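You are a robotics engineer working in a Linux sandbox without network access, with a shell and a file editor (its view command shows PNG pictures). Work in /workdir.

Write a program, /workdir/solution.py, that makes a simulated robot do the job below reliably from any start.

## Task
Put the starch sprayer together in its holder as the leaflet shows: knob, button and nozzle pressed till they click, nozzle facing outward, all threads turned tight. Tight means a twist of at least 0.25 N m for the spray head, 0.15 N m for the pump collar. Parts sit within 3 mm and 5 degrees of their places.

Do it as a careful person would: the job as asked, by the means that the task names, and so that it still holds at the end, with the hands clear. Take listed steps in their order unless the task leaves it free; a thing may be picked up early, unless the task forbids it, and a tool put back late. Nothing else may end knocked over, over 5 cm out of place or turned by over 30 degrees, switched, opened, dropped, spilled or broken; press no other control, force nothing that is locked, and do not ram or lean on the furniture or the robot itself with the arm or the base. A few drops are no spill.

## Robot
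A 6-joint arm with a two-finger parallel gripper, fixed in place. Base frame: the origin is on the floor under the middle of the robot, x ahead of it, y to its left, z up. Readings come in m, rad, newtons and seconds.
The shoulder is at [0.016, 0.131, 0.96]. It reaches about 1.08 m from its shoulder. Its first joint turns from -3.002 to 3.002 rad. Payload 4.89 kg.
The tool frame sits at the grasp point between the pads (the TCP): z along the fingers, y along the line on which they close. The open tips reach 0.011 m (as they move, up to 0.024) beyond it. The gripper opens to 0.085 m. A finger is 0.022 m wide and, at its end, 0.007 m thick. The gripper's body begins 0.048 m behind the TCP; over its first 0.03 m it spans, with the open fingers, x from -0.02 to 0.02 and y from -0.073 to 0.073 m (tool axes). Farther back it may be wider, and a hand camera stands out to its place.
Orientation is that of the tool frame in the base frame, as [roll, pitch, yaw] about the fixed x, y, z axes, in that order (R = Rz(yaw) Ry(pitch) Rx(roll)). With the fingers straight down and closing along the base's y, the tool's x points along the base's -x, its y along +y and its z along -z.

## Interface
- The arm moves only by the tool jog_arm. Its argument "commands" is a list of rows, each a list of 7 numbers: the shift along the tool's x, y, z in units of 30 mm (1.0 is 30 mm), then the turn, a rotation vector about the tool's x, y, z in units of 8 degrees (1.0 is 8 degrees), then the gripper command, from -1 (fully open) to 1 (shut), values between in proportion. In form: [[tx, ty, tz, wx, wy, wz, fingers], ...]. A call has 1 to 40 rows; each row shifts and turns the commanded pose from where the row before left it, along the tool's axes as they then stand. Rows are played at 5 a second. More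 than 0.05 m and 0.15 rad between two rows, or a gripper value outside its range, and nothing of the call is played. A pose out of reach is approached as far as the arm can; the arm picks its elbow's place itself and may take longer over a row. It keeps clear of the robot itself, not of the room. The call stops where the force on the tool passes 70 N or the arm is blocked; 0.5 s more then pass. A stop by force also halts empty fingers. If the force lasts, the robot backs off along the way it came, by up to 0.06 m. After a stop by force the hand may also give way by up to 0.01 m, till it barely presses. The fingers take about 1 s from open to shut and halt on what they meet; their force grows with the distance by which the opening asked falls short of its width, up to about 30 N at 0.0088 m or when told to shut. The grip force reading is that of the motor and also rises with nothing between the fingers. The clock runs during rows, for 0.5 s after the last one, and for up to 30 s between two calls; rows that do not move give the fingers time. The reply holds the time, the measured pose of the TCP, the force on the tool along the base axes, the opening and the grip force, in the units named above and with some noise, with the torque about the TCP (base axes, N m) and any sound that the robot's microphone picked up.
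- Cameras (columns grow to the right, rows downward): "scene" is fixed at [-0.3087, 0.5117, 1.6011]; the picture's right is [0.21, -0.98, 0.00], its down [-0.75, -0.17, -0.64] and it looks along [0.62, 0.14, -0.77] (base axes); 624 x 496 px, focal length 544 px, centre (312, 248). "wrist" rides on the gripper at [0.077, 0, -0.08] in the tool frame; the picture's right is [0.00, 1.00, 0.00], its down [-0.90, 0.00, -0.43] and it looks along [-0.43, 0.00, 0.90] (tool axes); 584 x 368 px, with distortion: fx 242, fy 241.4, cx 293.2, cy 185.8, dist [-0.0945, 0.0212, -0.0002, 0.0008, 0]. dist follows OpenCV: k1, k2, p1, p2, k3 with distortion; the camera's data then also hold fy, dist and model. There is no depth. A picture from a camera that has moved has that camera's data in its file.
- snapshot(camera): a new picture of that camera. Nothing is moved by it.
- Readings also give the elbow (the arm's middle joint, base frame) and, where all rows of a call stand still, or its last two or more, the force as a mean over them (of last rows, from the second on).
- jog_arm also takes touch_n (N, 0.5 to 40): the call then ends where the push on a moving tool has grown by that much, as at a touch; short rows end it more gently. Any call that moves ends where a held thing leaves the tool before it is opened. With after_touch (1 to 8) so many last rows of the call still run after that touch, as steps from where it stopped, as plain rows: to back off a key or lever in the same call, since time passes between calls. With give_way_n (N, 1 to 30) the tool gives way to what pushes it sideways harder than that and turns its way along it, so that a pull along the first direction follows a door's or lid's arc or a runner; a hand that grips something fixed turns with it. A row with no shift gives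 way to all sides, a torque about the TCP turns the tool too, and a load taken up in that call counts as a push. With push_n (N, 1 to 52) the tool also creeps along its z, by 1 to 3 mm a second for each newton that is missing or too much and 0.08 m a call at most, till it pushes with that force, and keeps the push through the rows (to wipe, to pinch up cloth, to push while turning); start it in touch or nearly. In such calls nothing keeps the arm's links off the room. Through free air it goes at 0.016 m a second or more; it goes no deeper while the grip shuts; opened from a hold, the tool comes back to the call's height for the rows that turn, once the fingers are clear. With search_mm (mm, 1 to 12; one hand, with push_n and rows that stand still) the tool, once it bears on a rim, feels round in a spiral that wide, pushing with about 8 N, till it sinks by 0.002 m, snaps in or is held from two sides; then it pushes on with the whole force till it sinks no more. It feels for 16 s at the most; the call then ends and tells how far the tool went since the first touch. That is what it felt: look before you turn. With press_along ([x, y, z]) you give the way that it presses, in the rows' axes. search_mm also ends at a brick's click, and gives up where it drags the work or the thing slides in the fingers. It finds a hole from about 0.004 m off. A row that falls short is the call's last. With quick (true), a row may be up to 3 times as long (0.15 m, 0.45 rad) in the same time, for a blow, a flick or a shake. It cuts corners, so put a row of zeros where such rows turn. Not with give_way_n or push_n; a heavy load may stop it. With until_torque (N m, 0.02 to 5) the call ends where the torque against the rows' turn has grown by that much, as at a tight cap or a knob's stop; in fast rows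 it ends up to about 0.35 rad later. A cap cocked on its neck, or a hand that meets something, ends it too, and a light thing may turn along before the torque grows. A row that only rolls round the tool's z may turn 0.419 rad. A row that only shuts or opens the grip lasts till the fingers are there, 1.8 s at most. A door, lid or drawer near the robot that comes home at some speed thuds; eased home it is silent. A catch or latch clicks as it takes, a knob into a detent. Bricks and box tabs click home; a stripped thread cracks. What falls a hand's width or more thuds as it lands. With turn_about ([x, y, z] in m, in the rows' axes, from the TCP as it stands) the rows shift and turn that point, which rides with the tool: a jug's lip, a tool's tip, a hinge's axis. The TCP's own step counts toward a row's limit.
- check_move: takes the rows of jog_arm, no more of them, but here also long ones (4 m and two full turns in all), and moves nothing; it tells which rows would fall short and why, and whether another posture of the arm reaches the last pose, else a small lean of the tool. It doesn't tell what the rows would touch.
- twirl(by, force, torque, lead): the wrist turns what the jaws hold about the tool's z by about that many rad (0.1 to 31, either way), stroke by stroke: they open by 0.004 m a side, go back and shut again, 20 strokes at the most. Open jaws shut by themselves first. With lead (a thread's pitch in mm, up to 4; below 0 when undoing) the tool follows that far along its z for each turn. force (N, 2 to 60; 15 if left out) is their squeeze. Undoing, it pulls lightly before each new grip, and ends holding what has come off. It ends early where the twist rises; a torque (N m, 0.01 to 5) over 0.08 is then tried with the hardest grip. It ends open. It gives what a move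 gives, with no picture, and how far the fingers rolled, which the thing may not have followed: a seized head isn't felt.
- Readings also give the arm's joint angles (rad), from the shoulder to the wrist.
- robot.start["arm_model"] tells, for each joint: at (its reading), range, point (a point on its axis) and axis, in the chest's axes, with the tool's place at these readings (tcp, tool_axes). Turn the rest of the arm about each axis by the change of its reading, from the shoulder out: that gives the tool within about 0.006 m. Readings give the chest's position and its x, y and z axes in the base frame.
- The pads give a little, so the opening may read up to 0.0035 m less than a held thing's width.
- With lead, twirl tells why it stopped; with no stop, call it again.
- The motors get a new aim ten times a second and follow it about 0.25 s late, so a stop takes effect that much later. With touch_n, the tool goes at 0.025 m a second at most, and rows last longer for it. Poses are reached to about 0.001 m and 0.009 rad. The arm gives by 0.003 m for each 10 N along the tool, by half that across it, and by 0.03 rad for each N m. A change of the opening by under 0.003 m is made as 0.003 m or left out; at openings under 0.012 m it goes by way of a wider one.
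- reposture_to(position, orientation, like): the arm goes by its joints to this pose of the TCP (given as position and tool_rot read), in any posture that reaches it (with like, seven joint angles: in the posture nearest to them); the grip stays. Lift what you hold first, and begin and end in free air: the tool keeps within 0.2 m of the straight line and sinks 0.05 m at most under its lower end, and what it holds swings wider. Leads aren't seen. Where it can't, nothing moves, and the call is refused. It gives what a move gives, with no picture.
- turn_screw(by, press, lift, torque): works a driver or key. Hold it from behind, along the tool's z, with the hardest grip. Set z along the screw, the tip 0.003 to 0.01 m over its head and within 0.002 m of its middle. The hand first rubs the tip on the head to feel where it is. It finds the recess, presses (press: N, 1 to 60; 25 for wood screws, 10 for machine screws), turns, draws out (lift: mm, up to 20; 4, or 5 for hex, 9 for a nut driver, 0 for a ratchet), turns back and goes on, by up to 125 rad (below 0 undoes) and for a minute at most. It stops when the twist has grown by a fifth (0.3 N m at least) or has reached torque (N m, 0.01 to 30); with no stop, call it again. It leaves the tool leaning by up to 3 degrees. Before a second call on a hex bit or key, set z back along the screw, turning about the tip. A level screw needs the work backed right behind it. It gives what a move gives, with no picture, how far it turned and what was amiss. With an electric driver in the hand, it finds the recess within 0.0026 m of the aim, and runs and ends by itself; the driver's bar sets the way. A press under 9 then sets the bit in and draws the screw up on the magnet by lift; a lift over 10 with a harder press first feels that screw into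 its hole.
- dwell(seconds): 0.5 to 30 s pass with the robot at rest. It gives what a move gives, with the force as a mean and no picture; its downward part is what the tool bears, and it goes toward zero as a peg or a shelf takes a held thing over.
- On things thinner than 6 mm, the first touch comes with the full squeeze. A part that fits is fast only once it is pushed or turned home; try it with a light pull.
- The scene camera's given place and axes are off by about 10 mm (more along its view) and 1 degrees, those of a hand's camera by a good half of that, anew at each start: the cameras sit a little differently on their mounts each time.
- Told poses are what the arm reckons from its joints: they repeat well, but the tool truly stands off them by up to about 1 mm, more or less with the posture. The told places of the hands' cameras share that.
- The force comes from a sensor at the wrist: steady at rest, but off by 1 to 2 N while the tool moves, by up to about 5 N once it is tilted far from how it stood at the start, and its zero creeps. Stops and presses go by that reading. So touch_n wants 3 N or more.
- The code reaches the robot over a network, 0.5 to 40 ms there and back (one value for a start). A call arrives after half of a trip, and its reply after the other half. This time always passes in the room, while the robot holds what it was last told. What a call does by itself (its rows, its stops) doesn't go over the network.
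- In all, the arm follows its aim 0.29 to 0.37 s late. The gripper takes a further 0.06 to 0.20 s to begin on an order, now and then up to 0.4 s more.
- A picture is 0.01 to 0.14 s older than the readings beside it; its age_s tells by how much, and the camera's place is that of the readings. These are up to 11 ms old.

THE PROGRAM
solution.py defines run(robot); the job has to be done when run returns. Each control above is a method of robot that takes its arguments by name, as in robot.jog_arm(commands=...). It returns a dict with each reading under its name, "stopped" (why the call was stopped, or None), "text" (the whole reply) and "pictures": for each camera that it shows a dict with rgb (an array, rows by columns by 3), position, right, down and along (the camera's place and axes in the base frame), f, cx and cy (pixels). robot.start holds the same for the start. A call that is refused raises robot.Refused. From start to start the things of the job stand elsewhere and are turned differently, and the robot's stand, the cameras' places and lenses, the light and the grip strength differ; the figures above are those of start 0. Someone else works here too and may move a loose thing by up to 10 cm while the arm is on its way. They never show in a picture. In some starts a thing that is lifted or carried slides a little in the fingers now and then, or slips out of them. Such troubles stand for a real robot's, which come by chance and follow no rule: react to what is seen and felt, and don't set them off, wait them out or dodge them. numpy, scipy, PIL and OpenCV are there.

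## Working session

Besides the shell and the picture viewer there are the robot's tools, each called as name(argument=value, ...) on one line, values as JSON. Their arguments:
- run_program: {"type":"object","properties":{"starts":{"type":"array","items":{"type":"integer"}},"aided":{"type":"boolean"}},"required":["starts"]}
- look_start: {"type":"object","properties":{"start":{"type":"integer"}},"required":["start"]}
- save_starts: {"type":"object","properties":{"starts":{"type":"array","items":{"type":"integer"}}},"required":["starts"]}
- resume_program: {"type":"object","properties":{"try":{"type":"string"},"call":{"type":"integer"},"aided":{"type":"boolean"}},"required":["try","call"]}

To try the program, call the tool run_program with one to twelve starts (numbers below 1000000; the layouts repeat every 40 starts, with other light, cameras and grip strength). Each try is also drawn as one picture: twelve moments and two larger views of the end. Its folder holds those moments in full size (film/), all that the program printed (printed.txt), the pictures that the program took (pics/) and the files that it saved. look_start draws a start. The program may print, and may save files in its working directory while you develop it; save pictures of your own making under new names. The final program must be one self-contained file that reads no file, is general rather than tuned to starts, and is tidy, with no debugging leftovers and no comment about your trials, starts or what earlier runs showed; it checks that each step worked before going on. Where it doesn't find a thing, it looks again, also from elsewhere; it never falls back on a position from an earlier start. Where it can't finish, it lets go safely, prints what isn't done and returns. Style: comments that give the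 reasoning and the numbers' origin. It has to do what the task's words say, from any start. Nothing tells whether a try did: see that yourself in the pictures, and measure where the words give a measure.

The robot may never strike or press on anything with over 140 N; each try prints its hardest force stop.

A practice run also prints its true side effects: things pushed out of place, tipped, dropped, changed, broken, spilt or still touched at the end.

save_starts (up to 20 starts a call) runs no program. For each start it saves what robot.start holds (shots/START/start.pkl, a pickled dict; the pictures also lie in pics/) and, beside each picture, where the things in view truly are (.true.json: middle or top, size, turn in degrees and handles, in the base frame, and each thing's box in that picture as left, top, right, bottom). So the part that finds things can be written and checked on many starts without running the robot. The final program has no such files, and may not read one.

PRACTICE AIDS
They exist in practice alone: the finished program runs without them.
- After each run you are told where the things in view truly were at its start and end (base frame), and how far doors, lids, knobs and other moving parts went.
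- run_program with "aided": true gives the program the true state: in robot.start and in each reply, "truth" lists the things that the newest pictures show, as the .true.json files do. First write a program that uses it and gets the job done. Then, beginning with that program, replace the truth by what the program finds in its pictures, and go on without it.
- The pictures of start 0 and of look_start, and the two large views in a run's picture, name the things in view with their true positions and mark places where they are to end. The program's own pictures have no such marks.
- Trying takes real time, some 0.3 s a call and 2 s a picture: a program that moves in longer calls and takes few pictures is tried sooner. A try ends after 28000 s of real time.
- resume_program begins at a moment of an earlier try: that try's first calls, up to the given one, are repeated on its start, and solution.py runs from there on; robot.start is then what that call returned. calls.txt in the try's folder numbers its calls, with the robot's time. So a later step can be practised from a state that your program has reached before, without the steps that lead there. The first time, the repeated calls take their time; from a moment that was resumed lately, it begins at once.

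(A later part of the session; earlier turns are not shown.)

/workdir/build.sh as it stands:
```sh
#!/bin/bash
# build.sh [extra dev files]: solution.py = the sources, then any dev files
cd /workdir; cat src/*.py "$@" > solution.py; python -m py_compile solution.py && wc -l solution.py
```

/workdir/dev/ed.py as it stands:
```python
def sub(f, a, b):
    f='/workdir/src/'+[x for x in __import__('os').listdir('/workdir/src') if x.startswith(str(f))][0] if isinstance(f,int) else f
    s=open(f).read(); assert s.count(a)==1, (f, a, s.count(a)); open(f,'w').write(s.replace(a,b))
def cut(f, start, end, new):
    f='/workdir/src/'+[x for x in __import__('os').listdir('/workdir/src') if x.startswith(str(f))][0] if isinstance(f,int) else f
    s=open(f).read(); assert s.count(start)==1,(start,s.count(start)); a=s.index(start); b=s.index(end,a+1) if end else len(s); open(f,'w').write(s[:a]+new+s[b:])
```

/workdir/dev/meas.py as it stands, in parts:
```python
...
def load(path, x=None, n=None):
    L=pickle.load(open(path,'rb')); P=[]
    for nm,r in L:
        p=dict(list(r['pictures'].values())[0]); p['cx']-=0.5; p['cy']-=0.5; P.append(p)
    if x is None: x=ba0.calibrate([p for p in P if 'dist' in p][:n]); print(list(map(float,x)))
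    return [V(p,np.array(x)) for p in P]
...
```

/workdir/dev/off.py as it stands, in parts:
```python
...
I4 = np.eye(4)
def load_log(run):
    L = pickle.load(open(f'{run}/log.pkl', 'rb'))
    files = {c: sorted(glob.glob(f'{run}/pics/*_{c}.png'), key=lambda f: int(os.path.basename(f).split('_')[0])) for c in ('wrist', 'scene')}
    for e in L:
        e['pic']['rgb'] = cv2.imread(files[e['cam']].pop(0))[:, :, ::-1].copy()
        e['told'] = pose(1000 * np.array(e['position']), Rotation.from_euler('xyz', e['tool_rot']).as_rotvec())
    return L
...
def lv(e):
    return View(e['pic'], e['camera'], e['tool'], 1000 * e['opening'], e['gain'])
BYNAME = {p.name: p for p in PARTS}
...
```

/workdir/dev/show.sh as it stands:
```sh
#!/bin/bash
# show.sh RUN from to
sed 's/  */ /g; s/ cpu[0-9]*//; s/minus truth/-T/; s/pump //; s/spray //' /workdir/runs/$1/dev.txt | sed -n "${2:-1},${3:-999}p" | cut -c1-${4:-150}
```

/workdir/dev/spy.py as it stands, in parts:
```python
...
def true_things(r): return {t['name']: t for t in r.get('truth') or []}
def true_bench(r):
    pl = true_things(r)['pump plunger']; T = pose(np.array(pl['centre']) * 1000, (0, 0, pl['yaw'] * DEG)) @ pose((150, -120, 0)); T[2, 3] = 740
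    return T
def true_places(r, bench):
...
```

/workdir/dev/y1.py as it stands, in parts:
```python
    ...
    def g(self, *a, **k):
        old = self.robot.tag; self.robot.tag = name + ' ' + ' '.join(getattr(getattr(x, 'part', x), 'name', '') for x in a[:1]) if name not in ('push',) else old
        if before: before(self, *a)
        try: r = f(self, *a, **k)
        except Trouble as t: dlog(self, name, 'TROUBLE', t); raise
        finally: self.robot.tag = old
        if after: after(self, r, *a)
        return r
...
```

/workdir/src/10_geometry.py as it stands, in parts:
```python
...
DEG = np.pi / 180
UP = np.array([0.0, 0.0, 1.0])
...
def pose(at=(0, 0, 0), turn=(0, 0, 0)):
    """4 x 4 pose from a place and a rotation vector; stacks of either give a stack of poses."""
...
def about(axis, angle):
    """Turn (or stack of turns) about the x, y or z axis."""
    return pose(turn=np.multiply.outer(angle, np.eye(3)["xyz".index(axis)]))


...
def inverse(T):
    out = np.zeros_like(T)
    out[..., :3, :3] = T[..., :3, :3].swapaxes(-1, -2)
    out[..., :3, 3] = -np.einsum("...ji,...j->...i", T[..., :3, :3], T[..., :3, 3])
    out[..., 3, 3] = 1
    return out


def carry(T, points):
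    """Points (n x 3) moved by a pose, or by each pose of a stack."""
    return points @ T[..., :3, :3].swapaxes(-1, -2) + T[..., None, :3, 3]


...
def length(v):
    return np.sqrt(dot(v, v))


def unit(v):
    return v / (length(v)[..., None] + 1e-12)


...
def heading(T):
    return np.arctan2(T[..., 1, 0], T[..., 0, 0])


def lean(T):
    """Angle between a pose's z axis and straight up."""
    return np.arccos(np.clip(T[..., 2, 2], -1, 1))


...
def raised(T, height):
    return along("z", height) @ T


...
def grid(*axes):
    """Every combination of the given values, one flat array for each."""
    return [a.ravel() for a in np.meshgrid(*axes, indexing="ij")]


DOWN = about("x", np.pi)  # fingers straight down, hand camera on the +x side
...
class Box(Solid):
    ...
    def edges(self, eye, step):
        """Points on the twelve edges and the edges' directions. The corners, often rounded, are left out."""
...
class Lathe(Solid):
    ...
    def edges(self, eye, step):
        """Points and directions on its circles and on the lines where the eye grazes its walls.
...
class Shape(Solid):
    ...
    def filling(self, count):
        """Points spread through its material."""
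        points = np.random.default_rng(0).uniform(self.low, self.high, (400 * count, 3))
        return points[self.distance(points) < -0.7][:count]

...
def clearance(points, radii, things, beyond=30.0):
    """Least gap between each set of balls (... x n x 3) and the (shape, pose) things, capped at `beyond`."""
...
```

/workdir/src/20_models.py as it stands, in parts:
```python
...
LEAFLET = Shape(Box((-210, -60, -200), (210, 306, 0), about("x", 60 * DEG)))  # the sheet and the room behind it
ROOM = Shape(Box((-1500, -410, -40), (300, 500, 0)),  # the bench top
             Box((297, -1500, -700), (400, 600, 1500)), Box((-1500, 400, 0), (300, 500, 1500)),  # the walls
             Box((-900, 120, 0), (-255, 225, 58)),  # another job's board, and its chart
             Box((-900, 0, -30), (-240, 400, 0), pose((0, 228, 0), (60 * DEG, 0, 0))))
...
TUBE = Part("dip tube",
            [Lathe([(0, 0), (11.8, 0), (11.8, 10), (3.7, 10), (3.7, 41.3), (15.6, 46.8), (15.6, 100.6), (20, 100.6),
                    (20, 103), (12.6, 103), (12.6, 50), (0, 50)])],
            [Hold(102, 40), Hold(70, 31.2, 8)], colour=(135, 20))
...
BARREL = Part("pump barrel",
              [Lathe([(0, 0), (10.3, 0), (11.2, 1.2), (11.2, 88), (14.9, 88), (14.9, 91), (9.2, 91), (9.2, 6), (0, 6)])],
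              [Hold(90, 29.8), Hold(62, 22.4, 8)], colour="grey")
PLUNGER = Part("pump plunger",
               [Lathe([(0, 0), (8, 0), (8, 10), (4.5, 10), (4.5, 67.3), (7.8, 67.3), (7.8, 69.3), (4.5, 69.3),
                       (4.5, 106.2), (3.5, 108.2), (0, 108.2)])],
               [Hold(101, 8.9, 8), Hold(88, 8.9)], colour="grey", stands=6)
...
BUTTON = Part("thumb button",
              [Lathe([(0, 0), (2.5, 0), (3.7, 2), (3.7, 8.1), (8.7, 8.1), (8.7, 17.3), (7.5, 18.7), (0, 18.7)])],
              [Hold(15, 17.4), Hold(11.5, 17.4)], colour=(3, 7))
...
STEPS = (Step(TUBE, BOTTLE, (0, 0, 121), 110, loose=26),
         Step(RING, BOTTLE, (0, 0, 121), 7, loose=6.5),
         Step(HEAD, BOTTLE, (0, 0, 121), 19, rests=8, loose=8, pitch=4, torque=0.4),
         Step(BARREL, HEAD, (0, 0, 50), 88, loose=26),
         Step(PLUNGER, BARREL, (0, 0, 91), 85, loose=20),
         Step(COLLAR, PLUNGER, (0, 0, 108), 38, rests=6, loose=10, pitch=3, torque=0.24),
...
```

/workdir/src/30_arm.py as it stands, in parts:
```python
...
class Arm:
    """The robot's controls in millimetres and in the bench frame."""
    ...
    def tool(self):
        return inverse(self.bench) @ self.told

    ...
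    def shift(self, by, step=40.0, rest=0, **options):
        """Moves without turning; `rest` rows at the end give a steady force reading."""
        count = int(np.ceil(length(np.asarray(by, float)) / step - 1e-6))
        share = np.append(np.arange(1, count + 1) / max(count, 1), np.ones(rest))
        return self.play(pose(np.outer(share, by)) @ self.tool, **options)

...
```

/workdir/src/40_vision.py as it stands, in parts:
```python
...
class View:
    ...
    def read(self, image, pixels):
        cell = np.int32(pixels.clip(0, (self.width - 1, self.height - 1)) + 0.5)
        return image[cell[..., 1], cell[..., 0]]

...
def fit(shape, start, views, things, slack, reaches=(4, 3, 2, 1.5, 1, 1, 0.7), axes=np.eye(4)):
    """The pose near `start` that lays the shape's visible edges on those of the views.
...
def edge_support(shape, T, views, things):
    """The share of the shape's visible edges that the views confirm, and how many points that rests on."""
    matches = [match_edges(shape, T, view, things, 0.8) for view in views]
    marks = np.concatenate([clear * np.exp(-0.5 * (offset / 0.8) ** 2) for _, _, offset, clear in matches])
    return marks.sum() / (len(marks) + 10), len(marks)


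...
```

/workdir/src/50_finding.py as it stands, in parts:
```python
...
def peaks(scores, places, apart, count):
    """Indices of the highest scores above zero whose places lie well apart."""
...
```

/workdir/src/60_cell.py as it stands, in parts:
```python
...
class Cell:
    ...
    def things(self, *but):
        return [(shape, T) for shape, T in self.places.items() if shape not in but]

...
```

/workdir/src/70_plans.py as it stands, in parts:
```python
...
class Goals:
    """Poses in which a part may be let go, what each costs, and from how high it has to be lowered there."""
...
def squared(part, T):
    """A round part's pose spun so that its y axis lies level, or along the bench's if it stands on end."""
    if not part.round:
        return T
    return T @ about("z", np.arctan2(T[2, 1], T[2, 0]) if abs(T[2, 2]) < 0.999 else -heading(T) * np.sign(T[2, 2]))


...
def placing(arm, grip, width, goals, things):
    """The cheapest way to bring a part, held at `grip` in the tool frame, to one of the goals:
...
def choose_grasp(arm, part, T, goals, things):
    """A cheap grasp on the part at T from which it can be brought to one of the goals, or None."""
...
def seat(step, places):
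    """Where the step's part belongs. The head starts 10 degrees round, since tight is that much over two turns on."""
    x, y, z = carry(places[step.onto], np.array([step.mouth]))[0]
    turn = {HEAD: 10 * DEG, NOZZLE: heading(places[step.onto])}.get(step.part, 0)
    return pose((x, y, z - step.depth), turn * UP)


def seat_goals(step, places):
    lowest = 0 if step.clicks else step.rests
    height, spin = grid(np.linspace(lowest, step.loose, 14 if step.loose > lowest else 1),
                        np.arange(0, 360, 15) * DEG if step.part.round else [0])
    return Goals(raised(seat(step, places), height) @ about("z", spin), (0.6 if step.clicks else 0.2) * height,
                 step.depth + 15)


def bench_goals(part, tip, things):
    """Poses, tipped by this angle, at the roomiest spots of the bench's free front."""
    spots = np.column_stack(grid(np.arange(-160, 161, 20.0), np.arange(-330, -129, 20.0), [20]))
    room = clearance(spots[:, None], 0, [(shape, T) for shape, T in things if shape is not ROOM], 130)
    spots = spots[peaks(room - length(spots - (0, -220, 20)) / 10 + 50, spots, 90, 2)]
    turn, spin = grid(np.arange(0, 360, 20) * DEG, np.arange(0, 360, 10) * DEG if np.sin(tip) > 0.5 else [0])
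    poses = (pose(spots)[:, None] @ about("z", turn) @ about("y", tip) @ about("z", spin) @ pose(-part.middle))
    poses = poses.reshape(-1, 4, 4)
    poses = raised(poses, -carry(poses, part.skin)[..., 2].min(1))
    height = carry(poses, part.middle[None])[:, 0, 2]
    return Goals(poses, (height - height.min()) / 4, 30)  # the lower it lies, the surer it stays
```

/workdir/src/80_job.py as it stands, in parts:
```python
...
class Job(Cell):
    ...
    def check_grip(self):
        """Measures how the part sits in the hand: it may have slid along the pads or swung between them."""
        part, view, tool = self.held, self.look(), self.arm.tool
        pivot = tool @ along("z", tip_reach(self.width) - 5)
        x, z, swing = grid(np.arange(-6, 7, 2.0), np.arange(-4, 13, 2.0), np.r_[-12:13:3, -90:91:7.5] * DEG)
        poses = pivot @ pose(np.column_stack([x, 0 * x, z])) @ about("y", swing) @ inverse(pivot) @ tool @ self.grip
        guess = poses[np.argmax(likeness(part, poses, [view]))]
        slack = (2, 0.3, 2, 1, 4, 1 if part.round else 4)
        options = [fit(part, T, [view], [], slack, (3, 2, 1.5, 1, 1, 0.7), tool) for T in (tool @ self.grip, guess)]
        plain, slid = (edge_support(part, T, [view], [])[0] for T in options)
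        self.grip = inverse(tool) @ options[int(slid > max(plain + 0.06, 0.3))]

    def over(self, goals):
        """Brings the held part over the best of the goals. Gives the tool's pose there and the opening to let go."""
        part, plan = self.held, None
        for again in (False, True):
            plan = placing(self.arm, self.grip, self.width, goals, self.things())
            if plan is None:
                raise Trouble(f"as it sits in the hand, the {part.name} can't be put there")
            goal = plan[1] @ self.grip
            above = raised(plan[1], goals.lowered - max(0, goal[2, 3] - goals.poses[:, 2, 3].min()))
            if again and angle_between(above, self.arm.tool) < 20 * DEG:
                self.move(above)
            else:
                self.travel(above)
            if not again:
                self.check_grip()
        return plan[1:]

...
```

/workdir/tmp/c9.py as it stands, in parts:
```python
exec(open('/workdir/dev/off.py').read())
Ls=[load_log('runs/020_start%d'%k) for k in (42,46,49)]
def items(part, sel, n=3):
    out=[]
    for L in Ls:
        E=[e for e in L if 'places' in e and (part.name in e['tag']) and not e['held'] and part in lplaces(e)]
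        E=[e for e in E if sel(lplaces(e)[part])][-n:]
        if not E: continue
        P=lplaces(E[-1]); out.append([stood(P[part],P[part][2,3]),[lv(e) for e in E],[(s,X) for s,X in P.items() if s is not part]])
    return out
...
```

run_program(starts=[41,49], aided=true)

```text
start 41: the program ran to its end; ended at 176 s after 119 calls; force stops 0; side effects: none; picture: runs/021_start41/film.png
truly, at the start (base frame, m): dip tube middle [0.22, 0.853, 0.791], turned 45.0 degrees; sealing ring middle [0.405, 0.625, 0.756], turned 0.0 degrees; pump barrel middle [0.257, 0.583, 0.785], turned -96.0 degrees; pump plunger middle [0.145, 0.83, 0.8], turned 0.0 degrees; spray head middle [0.42, 0.835, 0.765], turned 171.0 degrees; pump collar middle [0.308, 0.852, 0.749], turned 180.0 degrees; pump knob middle [0.335, 0.596, 0.75], turned -44.0 degrees; thumb button middle [0.44, 0.54, 0.749], turned -156.0 degrees; spray nozzle middle [0.182, 0.564, 0.75], turned -82.0 degrees
truly, at the end (base frame, m): dip tube middle [0.294, 0.71, 0.803], turned 30.0 degrees; sealing ring middle [0.405, 0.625, 0.756], turned 0.0 degrees; pump barrel middle [0.257, 0.583, 0.785], turned -96.0 degrees; pump plunger middle [0.145, 0.83, 0.8], turned 0.0 degrees; spray head middle [0.42, 0.835, 0.765], turned 171.0 degrees; pump collar middle [0.308, 0.852, 0.749], turned 180.0 degrees; pump knob middle [0.335, 0.596, 0.75], turned -44.0 degrees; thumb button middle [0.44, 0.54, 0.749], turned -156.0 degrees; spray nozzle middle [0.182, 0.564, 0.75], turned -82.0 degrees; starch bottle middle [0.295, 0.71, 0.803], turned 0.0 degrees; leaflet middle [0.315, 1.029, 0.873], turned 0.0 degrees; blue plug middle [0.02, 0.776, 0.746], turned 0.0 degrees;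 brown plug middle [-0.046, 0.776, 0.746], turned 0.0 degrees; brown lead middle [-0.08, 0.703, 0.743]
not done: dip tube, sealing ring, spray head, pump barrel, pump plunger, pump collar, pump knob, thumb button, spray nozzle
cpu 23 s, 119 calls, 19 pictures

start 49: the program ran to its end; ended at 176 s after 118 calls; force stops 0; side effects: none; picture: runs/021_start49/film.png
truly, at the start (base frame, m): dip tube middle [0.049, 0.857, 0.791], turned -177.0 degrees; sealing ring middle [0.355, 0.625, 0.756], turned 0.0 degrees; pump barrel middle [0.273, 0.836, 0.785], turned -53.0 degrees; pump plunger middle [0.095, 0.83, 0.8], turned 0.0 degrees; spray head middle [0.39, 0.767, 0.765], turned -7.0 degrees; pump collar middle [0.187, 0.816, 0.749], turned -1.0 degrees; pump knob middle [0.309, 0.52, 0.75], turned 72.0 degrees; thumb button middle [0.195, 0.886, 0.749], turned -37.0 degrees; spray nozzle middle [0.144, 0.604, 0.75], turned 128.0 degrees
truly, at the end (base frame, m): dip tube middle [0.243, 0.71, 0.849], turned 171.0 degrees; sealing ring middle [0.355, 0.625, 0.756], turned 0.0 degrees; pump barrel middle [0.273, 0.836, 0.785], turned -53.0 degrees; pump plunger middle [0.095, 0.83, 0.8], turned 0.0 degrees; spray head middle [0.39, 0.767, 0.765], turned -7.0 degrees; pump collar middle [0.187, 0.816, 0.749], turned -1.0 degrees; pump knob middle [0.309, 0.52, 0.75], turned 72.0 degrees; thumb button middle [0.195, 0.886, 0.749], turned -37.0 degrees; spray nozzle middle [0.144, 0.604, 0.75], turned 128.0 degrees; starch bottle middle [0.244, 0.709, 0.803], turned 0.0 degrees; leaflet middle [0.265, 1.029, 0.873], turned 0.0 degrees; blue plug middle [-0.03, 0.776, 0.746], turned 0.0 degrees; brown plug middle [-0.096,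 0.776, 0.746], turned 0.0 degrees; brown lead middle [-0.13, 0.703, 0.743]
not done: dip tube, sealing ring, spray head, pump barrel, pump plunger, pump collar, pump knob, thumb button, spray nozzle
cpu 20 s, 118 calls, 19 pictures
```

```bash
cd /workdir; for r in 41 49; do dev/show.sh 021_start$r 8 60 260; done
```

```text
[60 96s] held 39.6
[64 99s] grip change [-0.3 -0.1 0.8] [-0.6 0.2 0. ] | -T [ 0.7 0.2 -1.5] tilt 1/0 yaw -15/30
[71 109s] (0, 0) True [ 0.1 -1.7 50.3] F [ 0.7 0.3 -0.8] turn 0.3 
[72 112s] up: F [ 0.65 0.22 -0.94]
[76 118s] (1.5, 0) True [ 1.6 -0.5 49.6] F [ 0.4 -0.2 0.4] turn 0.3 
[77 120s] up: F [ 0.09 -0.69 0.08]
[81 125s] (-1.5, 0) False [-1.4 0.2 62.9] F [0. 0.2 1.2] turn 0.4 stopped in row 9: the force on the tool changed by as much a
[82 127s] up: F [-0.33 0.03 -0.15]
[86 132s] (0, 1.5) False [-0.1 2. 62.9] F [ 0. -0.6 1.4] turn 0.4 stopped in row 8: the force on the tool changed by as much a
[87 134s] up: F [ 0.36 -0.1 -0.68]
[91 140s] (0, -1.5) True [-0.6 -2.1 50. ] F [ 0.1 0. -0. ] turn 0.6 
[92 142s] up: F [ 0.64 -0.14 -0.53]
[96 147s] (2.5, 0) False [ 2.5 -0.3 63.1] F [-0.8 -0.3 1.8] turn 0.2 stopped in row 7: the force on the tool changed by as much a
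[97 149s] up: F [-0.53 0.14 -0.12]
[101 154s] (-2.5, 0) False [-1.8 0.1 63.1] F [0.2 0.1 1.7] turn 0.2 stopped in row 8: the force on the tool changed by as much a
[102 156s] up: F [-0.54 -0.07 0.02]
[106 161s] (0, 2.5) False [-0.9 2.3 63.3] F [ 0.7 -1.1 1.5] turn 0.1 stopped in row 8: the force on the tool changed by as much a
[107 163s] up: F [ 0.42 -0.52 -0.1 ]
[111 168s] (0, -2.5) False [-0. -1.5 62.9] F [0. 0.4 1.2] turn 0.3 stopped in row 8: the force on the tool changed by as much a
[112 170s] up: F [-0.12 0.12 -0.26]
[115 173s] approach False [-0.7 0. 13.3] F [-0.2 -0.1 0.8] part [ 1.7 0. 63.3]
[119 176s] end (array([-1.29707473, -0.79812111, 63.09926834]), {'name': 'dip tube', 'centre': [0.294, 0.71, 0.803], 'size': [0.04, 0.04, 0.103], 'yaw': 30.0, 'tilt': 0, 'foot_top_z': [0.752, 0.854]}) (array([-0.29707511, -0.79900039, 63.09926834]), {'name': '
[59 93s] held 38.7
[63 97s] grip change [-0.1 0.3 0.4] [-0. -0.3 0. ] | -T [ 0.1 -0. 0.6] tilt 1/1 yaw -15/168
[70 107s] (0, 0) True [-0.6 0.3 50.4] F [ 0.7 -0.5 0.1] turn 0.2 
[71 110s] up: F [ 0.46 -0.22 -0.13]
[75 116s] (1.5, 0) True [-0.7 -0.8 50.2] F [-0.1 -0. 0.5] turn 0.4 
[76 118s] up: F [ 0.14 -0.73 0.05]
[80 124s] (-1.5, 0) False [-2. 0.1 63.4] F [0.2 0.7 1.4] turn 0.4 stopped in row 8: the force on the tool changed by as much a
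[81 126s] up: F [0.09 0.28 0.11]
[85 132s] (0, 1.5) True [-0.7 1.6 50.7] F [ 0.1 -0.2 0.2] turn 0.4 
[86 134s] up: F [-0. -0.17 -0.13]
[90 139s] (0, -1.5) False [-1.1 -0.9 63.6] F [0.9 0.4 1.2] turn 0.2 stopped in row 8: the force on the tool changed by as much a
[91 141s] up: F [ 0.69 -0.24 -0.28]
[95 146s] (2.5, 0) False [ 1.6 0.2 63.8] F [-0.2 0.4 1.5] turn 0.4 stopped in row 8: the force on the tool changed by as much a
[96 148s] up: F [ 0.83 0.22 -0.75]
[100 153s] (-2.5, 0) False [-2.6 0.5 63.1] F [-0.4 1.2 1.6] turn 0.5 stopped in row 7: the force on the tool changed by as much a
[101 155s] up: F [-0.59 -0.13 0.21]
[105 160s] (0, 2.5) False [-0.7 2. 63.4] F [-0.5 -1.1 0.7] turn 0.4 stopped in row 7: the force on the tool changed by as much a
[106 162s] up: F [-0.41 -0.03 -0.71]
[110 167s] (0, -2.5) False [-0.7 -1.6 63.1] F [-0.2 0.6 1.8] turn 0.3 stopped in row 8: the force on the tool changed by as much a
[111 169s] up: F [-0.38 -0.19 -0.37]
[114 173s] approach False [-0.1 -0.5 13.9] F [-0.2 0.3 1.3] part [ 1.8 -0.7 63.9]
[118 176s] end (array([ -2.95554751, -0.34998605, 108.23135253]), {'name': 'dip tube', 'centre': [0.243, 0.71, 0.849], 'size': [0.04, 0.04, 0.103], 'yaw': 171.0, 'tilt': 23, 'foot_top_z': [0.793, 0.905]}) (array([-1.9558911 , -1.35032953, 62.23135253]), {'name
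```

```bash
cd /workdir; cat > dev/t2.py <<'E'
def run(robot):
    arm = Arm(robot); arm.bench = pose((295.2, 711.0, 739.8)); arm.fingers = 1 - 2 * 30 / 85
    z0 = arm.tool[2, 3]
    def say(tag):
        t = true_things(robot.snapshot(camera='wrist')); b, u = t.get('starch bottle', {}), t.get('dip tube', {})
        print(tag, (arm.tool[:3, 3] - (0, 0, z0 - 61.1)).round(1), 'F', arm.force.round(1), 'T', np.round(arm.reply['wrist_torque'], 2), 'op %.1f' % arm.opening, 'bottle', b.get('centre'), b.get('tilt'), 'tube', u.get('centre'), u.get('tilt'), arm.stopped[:30])
    arm.shift((0, 0, 0), rest=3); say('start')
    arm.shift(5 * UP, step=2, rest=3); say('up 5')
    for k in range(3):
        arm.shift(-12 * UP, step=1.5, touch_n=10); say('down')
        if not arm.stopped: break
E
./build.sh dev/spy.py dev/t2.py
```

```text
1667 solution.py
```

resume_program(try="020_start41", call=71, aided=true)

```text
start 41: the program ran to its end; ended at 116 s after 6 calls; force stops 0; side effects: sp dip is still touched; picture: runs/022_start41/film.png
truly, at the start (base frame, m): dip tube middle [0.22, 0.853, 0.791], turned 45.0 degrees; sealing ring middle [0.405, 0.625, 0.756], turned 0.0 degrees; pump barrel middle [0.257, 0.583, 0.785], turned -96.0 degrees; pump plunger middle [0.145, 0.83, 0.8], turned 0.0 degrees; spray head middle [0.42, 0.835, 0.765], turned 171.0 degrees; pump collar middle [0.308, 0.852, 0.749], turned 180.0 degrees; pump knob middle [0.335, 0.596, 0.75], turned -44.0 degrees; thumb button middle [0.44, 0.54, 0.749], turned -156.0 degrees; spray nozzle middle [0.182, 0.564, 0.75], turned -82.0 degrees
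truly, at the end (base frame, m): dip tube middle [0.309, 0.707, 0.855], turned 31.0 degrees; sealing ring middle [0.405, 0.625, 0.756], turned 0.0 degrees; pump barrel middle [0.257, 0.583, 0.785], turned -96.0 degrees; pump plunger middle [0.145, 0.83, 0.8], turned 0.0 degrees; spray head middle [0.42, 0.835, 0.765], turned 171.0 degrees; pump collar middle [0.308, 0.852, 0.749], turned 180.0 degrees; pump knob middle [0.335, 0.596, 0.75], turned -44.0 degrees; thumb button middle [0.44, 0.54, 0.749], turned -156.0 degrees; spray nozzle middle [0.182, 0.564, 0.75], turned -82.0 degrees; starch bottle middle [0.301, 0.708, 0.809], turned 0.0 degrees; leaflet middle [0.315, 1.029, 0.873], turned 0.0 degrees; blue plug middle [0.02, 0.776, 0.746], turned 0.0 degrees; brown plug middle [-0.046, 0.776, 0.746], turned 0.0 degrees; brown lead middle [-0.08, 0.703, 0.743]; brown plug middle [-0.114, 0.776, 0.746], turned 0.0 degrees
start [-1.1 -1.  61.3] F [ 0.  -0.2  0.3] T [ 0.01  0.15 -0.02] op 37.2 bottle [0.301, 0.708, 0.809] 8 tube [0.309, 0.707, 0.858] 18 
up 5 [-0.8 -1.4 65.3] F [-2.2  0.  -1.4] T [ 0.09  0.25 -0.02] op 37.2 bottle [0.301, 0.708, 0.809] 8 tube [0.309, 0.706, 0.863] 18 
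down [-0.8 -0.8 57.1] F [-2.6  0.1  7.2] T [ 0.09  0.2  -0.03] op 37.2 bottle [0.301, 0.708, 0.809] 8 tube [0.309, 0.707, 0.855] 18
```

```bash
cd /workdir; export OMP_NUM_THREADS=1 OPENBLAS_NUM_THREADS=1; cat > tmp/d1.py <<'E'
exec(open('/workdir/dev/off.py').read())
rows={}
for run in sys.argv[1:]:
    L=load_log(run); n=0
    for e in L:
        if e.get('held') and e['tag'].startswith('check'):
            part=BYNAME[e['held']]; v=lv(e); tool=e['tool']; T0=tool@e['grip']; s='%s n%.2f'%(run[-2:],edge_support(part,T0,[v],[])[0])
            for slack in ((1,.3,.01,.01,.01,.01 if part.round else 2),(1,.3,.01,.01,1,.01 if part.round else 2),(2,.3,2,1,4,1 if part.round else 4)):
                T=fit(part,T0,[v],[],slack,(3,2,1.5,1,1,.7),tool); d=(T[:3,3]-T0[:3,3])@tool[:3,:3]; r=Rotation.from_matrix((inverse(tool)@T@inverse(T0)@tool)[:3,:3]).as_rotvec()/DEG
                s+=' | %.2f foot %4.1f %4.1f %4.1f sw %4.1f'%(edge_support(part,T,[v],[])[0],*d,r[1])
            if len(rows.setdefault(part.name,[]))<4: rows[part.name].append(s)
for k,v in rows.items(): print(k); print('\n'.join('   '+x for x in v))
E
python tmp/d1.py runs/020_start4[269] runs/021_start41
```

```text
dip tube
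   42 n0.52 | 0.53 foot -0.3 -0.1  0.0 sw -0.0 | 0.53 foot -0.4 -0.1  0.0 sw -0.0 | 0.54 foot -0.6 -0.0  0.5 sw  0.0
   46 n0.53 | 0.60 foot  0.1 -0.2  0.0 sw -0.0 | 0.61 foot -0.0 -0.2  0.0 sw -0.1 | 0.62 foot -0.2 -0.0  0.7 sw  0.1
   49 n0.60 | 0.61 foot  0.1 -0.0  0.0 sw -0.0 | 0.61 foot -0.3 -0.0  0.0 sw -0.2 | 0.70 foot -0.8  0.3  1.4 sw -0.0
   41 n0.44 | 0.45 foot  0.2 -0.1  0.0 sw  0.0 | 0.45 foot  0.3 -0.1  0.0 sw  0.0 | 0.50 foot -0.1  0.4  0.8 sw  0.2
sealing ring
   42 n0.47 | 0.60 foot  0.8  0.0  0.0 sw  0.0 | 0.60 foot  0.8  0.0  0.0 sw  0.0 | 0.60 foot  0.9  0.0  0.0 sw  0.3
   46 n0.57 | 0.67 foot -0.4  0.1 -0.0 sw  0.0 | 0.67 foot -0.4  0.1 -0.0 sw  0.0 | 0.67 foot -0.3  0.0 -0.8 sw -1.8
   49 n0.50 | 0.70 foot -0.5  0.1  0.0 sw  0.0 | 0.70 foot -0.5  0.1 -0.0 sw  0.3 | 0.72 foot -0.5  0.1  0.1 sw  0.8
spray head
   42 n0.30 | 0.29 foot  0.2  0.0  0.0 sw -0.0 | 0.30 foot  0.1  0.0 -0.0 sw -0.1 | 0.37 foot -0.8 -0.1 -0.1 sw -2.2
   46 n0.61 | 0.66 foot -0.0  0.1 -0.0 sw -0.0 | 0.66 foot -0.1  0.1 -0.0 sw -0.2 | 0.67 foot -0.1  0.2 -0.1 sw -0.2
   49 n0.52 | 0.59 foot  0.5 -0.2  0.0 sw -0.0 | 0.61 foot  0.4 -0.2 -0.0 sw -0.2 | 0.62 foot  0.2 -0.3  0.4 sw -0.1
pump barrel
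   42 n0.47 | 0.48 foot  0.4  0.1  0.0 sw  0.0 | 0.50 foot  0.8 -0.0 -0.0 sw  0.3 | 0.51 foot  0.8 -0.2  0.3 sw  0.4
   46 n0.57 | 0.56 foot  0.0  0.1  0.0 sw -0.0 | 0.56 foot -0.2  0.1  0.0 sw -0.1 | 0.64 foot -0.2 -0.6  0.5 sw  0.1
   49 n0.52 | 0.62 foot -0.2 -0.3 -0.0 sw  0.0 | 0.63 foot -0.0 -0.3 -0.0 sw  0.2 | 0.63 foot -0.2 -0.2  0.9 sw  0.4
pump plunger
   42 n0.43 | 0.43 foot  0.5 -0.0  0.0 sw -0.0 | 0.43 foot  0.3 -0.1 -0.0 sw -0.1 | 0.49 foot -2.5 -0.2 -0.4 sw -1.9
   46 n0.51 | 0.52 foot  0.3  0.1  0.0 sw -0.0 | 0.52 foot  0.2  0.1  0.0 sw -0.1 | 0.53 foot -0.3  0.1 -0.3 sw -0.6
   49 n0.33 | 0.38 foot -0.2 -0.2  0.0 sw  0.0 | 0.38 foot -0.1 -0.2 -0.0 sw  0.1 | 0.47 foot -2.5 -0.6 -0.4 sw -1.6
pump collar
   42 n0.40 | 0.51 foot -0.4  0.1 -0.0 sw -0.0 | 0.50 foot -0.5  0.1  0.0 sw -0.3 | 0.52 foot  0.0  0.1 -0.7 sw  0.4
   46 n0.45 | 0.53 foot  0.4 -0.0  0.0 sw  0.0 | 0.52 foot  0.4  0.0  0.0 sw  0.4 | 0.53 foot  0.3  0.0  0.1 sw  1.2
   49 n0.44 | 0.57 foot  0.6 -0.1  0.0 sw  0.0 | 0.59 foot  0.6 -0.1 -0.0 sw  0.6 | 0.60 foot  0.2 -0.1  0.5 sw  1.1
pump knob
   42 n0.47 | 0.54 foot -0.4 -0.0  0.0 sw  0.0 | 0.55 foot -0.3 -0.0 -0.0 sw  0.3 | 0.56 foot -0.3  0.0  0.1 sw  0.5
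   46 n0.36 | 0.50 foot -0.3  0.2  0.0 sw  0.0 | 0.50 foot -0.3  0.2  0.0 sw  0.0 | 0.50 foot -0.6  0.2  0.3 sw -0.1
   49 n0.49 | 0.55 foot  0.1 -0.2  0.0 sw  0.0 | 0.55 foot  0.1 -0.3  0.0 sw  0.3 | 0.56 foot -0.1 -0.2  0.4 sw  0.5
thumb button
   42 n0.48 | 0.53 foot  0.3  0.0  0.0 sw -0.0 | 0.53 foot  0.3  0.0  0.0 sw -0.0 | 0.55 foot  0.5  0.0 -0.3 sw -0.1
   46 n0.56 | 0.58 foot -0.2 -0.1  0.0 sw -0.0 | 0.58 foot -0.2 -0.1 -0.0 sw -0.1 | 0.59 foot -0.5 -0.1  0.3 sw -0.1
   46 n0.62 | 0.66 foot -0.3  0.1 -0.0 sw  0.0 | 0.66 foot -0.3  0.1  0.0 sw  0.3 | 0.67 foot -0.2  0.0 -0.3 sw  1.2
   46 n0.48 | 0.50 foot  0.3  0.1  0.0 sw -0.0 | 0.50 foot  0.4  0.1  0.0 sw -0.2 | 0.54 foot  0.2  0.1  0.4 sw -1.4
spray nozzle
   42 n0.60 | 0.72 foot  0.5  0.1  0.0 sw  0.0 | 0.72 foot  0.5  0.1  0.0 sw  0.0 | 0.73 foot  0.7  0.2 -0.2 sw  0.1
   49 n0.36 | 0.69 foot -0.9 -0.2 -0.0 sw  0.0 | 0.69 foot -0.9 -0.2 -0.0 sw  0.0 | 0.69 foot -1.0 -0.2  0.1 sw -0.1
```

```bash
cd /workdir; python - <<'E'
exec(open('/workdir/dev/ed.py').read())
cut(80,'        slack = (2, 0.3, 2, 1, 4,','    def over(','''        # One picture tells depth and swing poorly, so they change only where that explains it clearly better.
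        spin = 0.01 if part.round else 2
        tries = ((tool @ self.grip, (1, 0.3, 0.01, 0.01, 0.01, spin), 0), (tool @ self.grip, (2, 0.3, 2, 1, 4, spin), 0.11),
                 (guess, (2, 0.3, 2, 1, 4, spin), 0.15))
        fits = [fit(part, T, [view], [], slack, (3, 2, 1.5, 1, 1, 0.7), tool) for T, slack, _ in tries]
        marks = [edge_support(part, T, [view], [])[0] - handicap for T, (_, _, handicap) in zip(fits, tries)]
        self.grip = inverse(tool) @ fits[np.argmax(marks)]

''')
E
cat tmp/b1.py; cat tmp/list.py | head -30
```

```text
exec(open('/workdir/dev/off.py').read())
class R: pass
for s in [int(a) for a in sys.argv[1:]] or range(40):
    d=pickle.load(open(f'shots/{s}/start.pkl','rb')); tr={'truth':json.load(open(f'shots/{s}/pics/000_scene.true.json'))['things']}
    r=R(); r.start=d; job=Job(r); job.arm.bench=true_bench(tr); job.places.update(true_places(tr,job.arm.bench))
    job.places[LEAFLET]={13:pose((21,177,0)),15:pose((-19,185,0),(0,0,-5.4*DEG))}.get(s,pose((20,219,0)))
    o=f'{s:2d}'; t=time.time()
    for st in STEPS:
        p=st.part; T=squared(p,job.places[p]); g=choose_grasp(job.arm,p,T,seat_goals(st,job.places),job.things(p))
        if g: o+=f' {p.name.split()[1][:4]} {g.cost:4.1f}/{lean(T@g.tool@DOWN)/DEG:2.0f}/{g.opening-g.width:2.0f}'
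        else: o+=f' {p.name.split()[1][:4]} NONE      '
        job.places[p]=seat(st,job.places)
    print(o,'%.0fs'%(time.time()-t),flush=True)
import pickle, numpy as np, cv2, json
names=set()
for s in range(40):
    d=pickle.load(open(f'shots/{s}/start.pkl','rb'))
    t=json.load(open(f'shots/{s}/pics/000_scene.true.json'))['things']
    T={x['name']:x for x in t}
    names|=set(T)
    pl=T['pump plunger']; r=T['sealing ring']
    a=np.radians(pl['yaw']); R=np.array([[np.cos(a),-np.sin(a)],[np.sin(a),np.cos(a)]])
    b=np.array(pl['centre'][:2])+R@[0.15,-0.12]
    out=f"{s:2d} yaw {pl['yaw']:5.0f} b {b.round(3)} "
    for n in ['sealing ring','dip tube','pump barrel','spray head','pump collar','pump knob','thumb button','spray nozzle']:
        x=T[n]; p=R.T@(np.array(x['centre'][:2])-b)*1000
        out+=f" {n.split()[1][:4]}({p[0]:4.0f},{p[1]:4.0f},{(x['yaw']-pl['yaw']+180)%360-180:4.0f},{x['tilt']})"
    print(out)
    for x in t:
        if 'size' not in x or x['name'] not in ['sealing ring','dip tube','pump barrel','spray head','pump collar','pump knob','thumb button','spray nozzle','pump plunger','starch bottle']:
            if s in(5,): print('     ',x)
print(names)
```

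```bash
cd /workdir; export OMP_NUM_THREADS=1 OPENBLAS_NUM_THREADS=1; python - <<'E'
exec(open('/workdir/dev/ed.py').read())
cut(70,'def bench_goals(',None,'''def bench_goals(part, tip, things):
    """Poses, tipped by this angle, at the roomiest spots of the bench's free front. Slanted fingers reach under a
    small part, so one that won't topple may be let go a little over the bench."""
    spots = np.column_stack(grid(np.arange(-160, 161, 20.0), np.arange(-290, -129, 20.0), [20]))
    room = clearance(spots[:, None], 0, [(shape, T) for shape, T in things if shape is not ROOM], 130)
    spots = spots[peaks(room - length(spots - (0, -220, 20)) / 10 + 50, spots, 90, 2)]
    turn, spin = grid(np.arange(0, 360, 20) * DEG, np.arange(0, 360, 10) * DEG if np.sin(tip) > 0.5 else [0])
    poses = (pose(spots)[:, None] @ about("z", turn) @ about("y", tip) @ about("z", spin) @ pose(-part.middle))
    poses = poses.reshape(-1, 4, 4)
    poses = raised(poses, -carry(poses, part.skin)[..., 2].min(1))
    height = carry(poses, part.middle[None])[:, 0, 2]
    falls = np.array([0.0] if tip == 0 and part in (TUBE, BARREL, PLUNGER, BUTTON) else [0, 3, 6, 10])
    costs = (height - height.min()) / 4 + falls[:, None] / 3  # the lower it lies, the surer it stays
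    return Goals(raised(poses, falls[:, None]).reshape(-1, 4, 4), costs.ravel(), 30)
''')
E
cat > tmp/b2.py <<'E'
exec(open('/workdir/dev/off.py').read())
class R: pass
rng=np.random.default_rng(int(sys.argv[1]))
def rest(part, d):
    P=part.edges(I4,np.array([0,1e4,0]),1.5)[0]; c=part.filling(400).mean(0)
    h=lambda d: (-(P-c)@d.T).max(0)
    for k in range(300):
        o=unit(d+rng.normal(size=(30,3))*0.02); o[0]=d; d=o[np.argmin(h(o))]
    T=pose(turn=Rotation.align_vectors([UP],[d])[0].as_rotvec())@pose(-c); return raised(T,-carry(T,P)[:,2].min())
def mkjob(s):
    d=pickle.load(open(f'shots/{s}/start.pkl','rb')); tr={'truth':json.load(open(f'shots/{s}/pics/000_scene.true.json'))['things']}
    r=R(); r.start=d; job=Job(r); job.arm.bench=true_bench(tr); job.places.update(true_places(tr,job.arm.bench))
    job.places[LEAFLET]={13:pose((21,177,0)),15:pose((-19,185,0),(0,0,-5.4*DEG))}.get(s,pose((20,219,0))); return job
for name in sys.argv[3:]:
  st=[s for s in STEPS if name in s.part.name][0]; p=st.part
  for n in range(int(sys.argv[2])):
    s=int(rng.integers(40)); job=mkjob(s)
    for q in STEPS[:STEPS.index(st)]: job.places[q.part]=seat(q,job.places); job.done.append(q.part)
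    while True:
        T0=rest(p, -UP if n==0 else unit(rng.normal(size=3)))
        if lean(T0)>5*DEG: break
    while True:
        T=pose((rng.uniform(-230,230),rng.uniform(-250,170),0),UP*rng.uniform(0,6.3))@T0
        if clearance(carry(T,p.skin),0,[x for x in job.things(p) if x[0] is not ROOM])>0: break
    o='%s L%d (%.0f,%.0f) %.0f:'%(name,s,*T[:2,3],lean(T)/DEG); t=time.time()
    for k in range(4):
        T=squared(p,T); things=job.things(p); g=choose_grasp(job.arm,p,T,seat_goals(st,job.places),things)
        if g:
            e=placing(job.arm,inverse(g.tool),g.width,seat_goals(st,job.places),things)
            o+=' IN c%.0f %.0f/%.0f'%(g.cost,lean(T@g.tool@DOWN)/DEG,lean(e[1]@DOWN)/DEG); break
        for tip in (0,90*DEG,180*DEG):
            goals=bench_goals(p,tip,things); g=choose_grasp(job.arm,p,T,goals,things)
            if g: break
        if not g: o+=' STUCK'; break
        e=placing(job.arm,inverse(g.tool),g.width,goals,things); U=e[1]@inverse(g.tool)
        o+=' ->%.0f c%.0f %.0f/%.0f fall%.0f'%(tip/DEG,g.cost,lean(T@g.tool@DOWN)/DEG,lean(e[1]@DOWN)/DEG,carry(U,p.skin)[:,2].min())
        V=rest(p,U[2,:3]); W=U@inverse(V); T=pose((*W[:2,3],0),UP*heading(W))@V
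    else: o+=' LOOP'
    print(o,'%.0fs'%(time.time()-t),flush=True)
E
python tmp/b2.py 0 6 tube barrel plunger head > tmp/o0 2>&1 & python tmp/b2.py 1 6 collar knob button nozzle; wait; cat tmp/o0
```

```text
collar L18 (-128,-196) 180: ->90 c9 40/50 fall-0 IN c10 10/80 10s
collar L20 (-161,-123) 90: IN c7 40/50 2s
collar L14 (48,-103) 180: ->90 c9 40/50 fall0 IN c8 20/70 10s
collar L21 (67,132) 90: IN c11 14/80 4s
collar L33 (-36,107) 90: IN c8 30/60 2s
collar L27 (9,-253) 90: IN c8 40/50 2s
knob L28 (182,134) 180: ->90 c9 30/60 fall0 IN c9 0/90 5s
knob L38 (3,-175) 61: IN c4 31/30 1s
knob L37 (-85,125) 90: IN c6 30/60 1s
knob L34 (202,-89) 90: IN c6 40/50 1s
knob L27 (-23,146) 122: ->90 c5 2/30 fall0 IN c7 20/70 3s
knob L18 (115,133) 122: ->90 c6 2/30 fall0 IN c6 40/50 3s
button L1 (-174,-163) 180: ->90 c15 10/80 fall10 IN c12 10/80 10s
button L8 (-226,62) 180: ->90 c15 10/80 fall10 IN c12 10/80 10s
button L33 (-219,127) 53: IN c11 11/60 2s
button L32 (-168,-111) 90: IN c12 10/80 2s
button L36 (-134,-123) 52: IN c7 12/40 5s
button L16 (80,32) 90: ->90 c11 10/10 fall-0 IN c12 10/80 7s
nozzle L34 (-27,166) 180: ->90 c10 40/50 fall0 IN c11 20/70 23s
nozzle L1 (222,-103) 90: ->90 c8 10/10 fall0 ->0 c10 20/70 fall-0 IN c2 0/0 9s
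nozzle L9 (80,-230) 90: IN c12 20/70 2s
nozzle L36 (-185,-222) 90: IN c11 20/70 2s
nozzle L25 (105,-187) 180: ->90 c10 40/50 fall0 ->0 c17 10/80 fall10 IN c2 0/0 36s
nozzle L38 (75,-85) 90: ->90 c9 7/0 fall0 ->0 c10 20/70 fall-0 IN c2 0/0 10s
tube L34 (173,52) 180: ->90 c8 50/40 fall0 IN c14 15/70 9s
tube L25 (119,-40) 85: ->0 c10 11/80 fall-0 IN c4 0/0 4s
tube L32 (245,-113) 85: IN c13 35/50 3s
tube L27 (-40,-143) 85: IN c12 35/50 3s
tube L15 (177,110) 180: ->90 c9 30/60 fall-0 IN c15 18/70 9s
tube L30 (-252,-98) 85: IN c14 5/80 3s
barrel L10 (136,-142) 180: ->90 c9 50/40 fall0 IN c10 48/40 13s
barrel L21 (-189,-1) 88: IN c12 8/80 2s
barrel L39 (-161,-231) 88: IN c10 48/40 5s
barrel L4 (194,-165) 88: IN c16 21/80 2s
barrel L11 (-66,65) 88: IN c17 10/90 1s
barrel L31 (117,28) 88: ->0 c12 2/90 fall-0 IN c2 0/0 2s
```

```bash
cd /workdir; ls; ls src dev tmp; wc -l src/*; cat build.sh
```

```text
__pycache__
build.sh
dev
pics
runs
shots
solution.py
src
start0
tmp
dev:
ba0.py
base.py
crop.py
e1.py
e10.py
e11.py
e2.py
e3.py
e4.py
e5.py
e6.py
e7.py
e8.py
e9.py
ed.py
meas.py
off.py
sheet.py
show.sh
spy.py
t1.py
t2.py
x1.py
x2.py
y1.py

src:
10_geometry.py
20_models.py
30_arm.py
40_vision.py
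50_finding.py
60_cell.py
70_plans.py
80_job.py

tmp:
a.png
a1.py
a2.py
a3.py
a4.py
a5.py
a6.py
a7.py
all.txt
all_scene.png
b.png
b1.py
b2.py
c0.py
c1.png
c1.py
c2.png
c2.py
c3.py
c4.py
c5.py
c6.py
c7.py
c8.py
c9.py
cal16.pkl
d1.py
fk.py
l3.py
list.py
list2.py
m0.png
m1.py
m16.png
m2.py
m24.png
m3.py
m32.png
m4.py
m8.png
mont.py
o.txt
o0
o1.txt
o2.txt
t1.py
t10.py
t2.py
t3.py
t4.py
t5.py
t6.py
t7.py
t8.py
t9.py
  248 src/10_geometry.py
  114 src/20_models.py
  145 src/30_arm.py
  209 src/40_vision.py
  149 src/50_finding.py
  318 src/60_cell.py
  151 src/70_plans.py
  293 src/80_job.py
 1627 total
#!/bin/bash
# build.sh [extra dev files]: solution.py = the sources, then any dev files
cd /workdir; cat src/*.py "$@" > solution.py; python -m py_compile solution.py && wc -l solution.py
```

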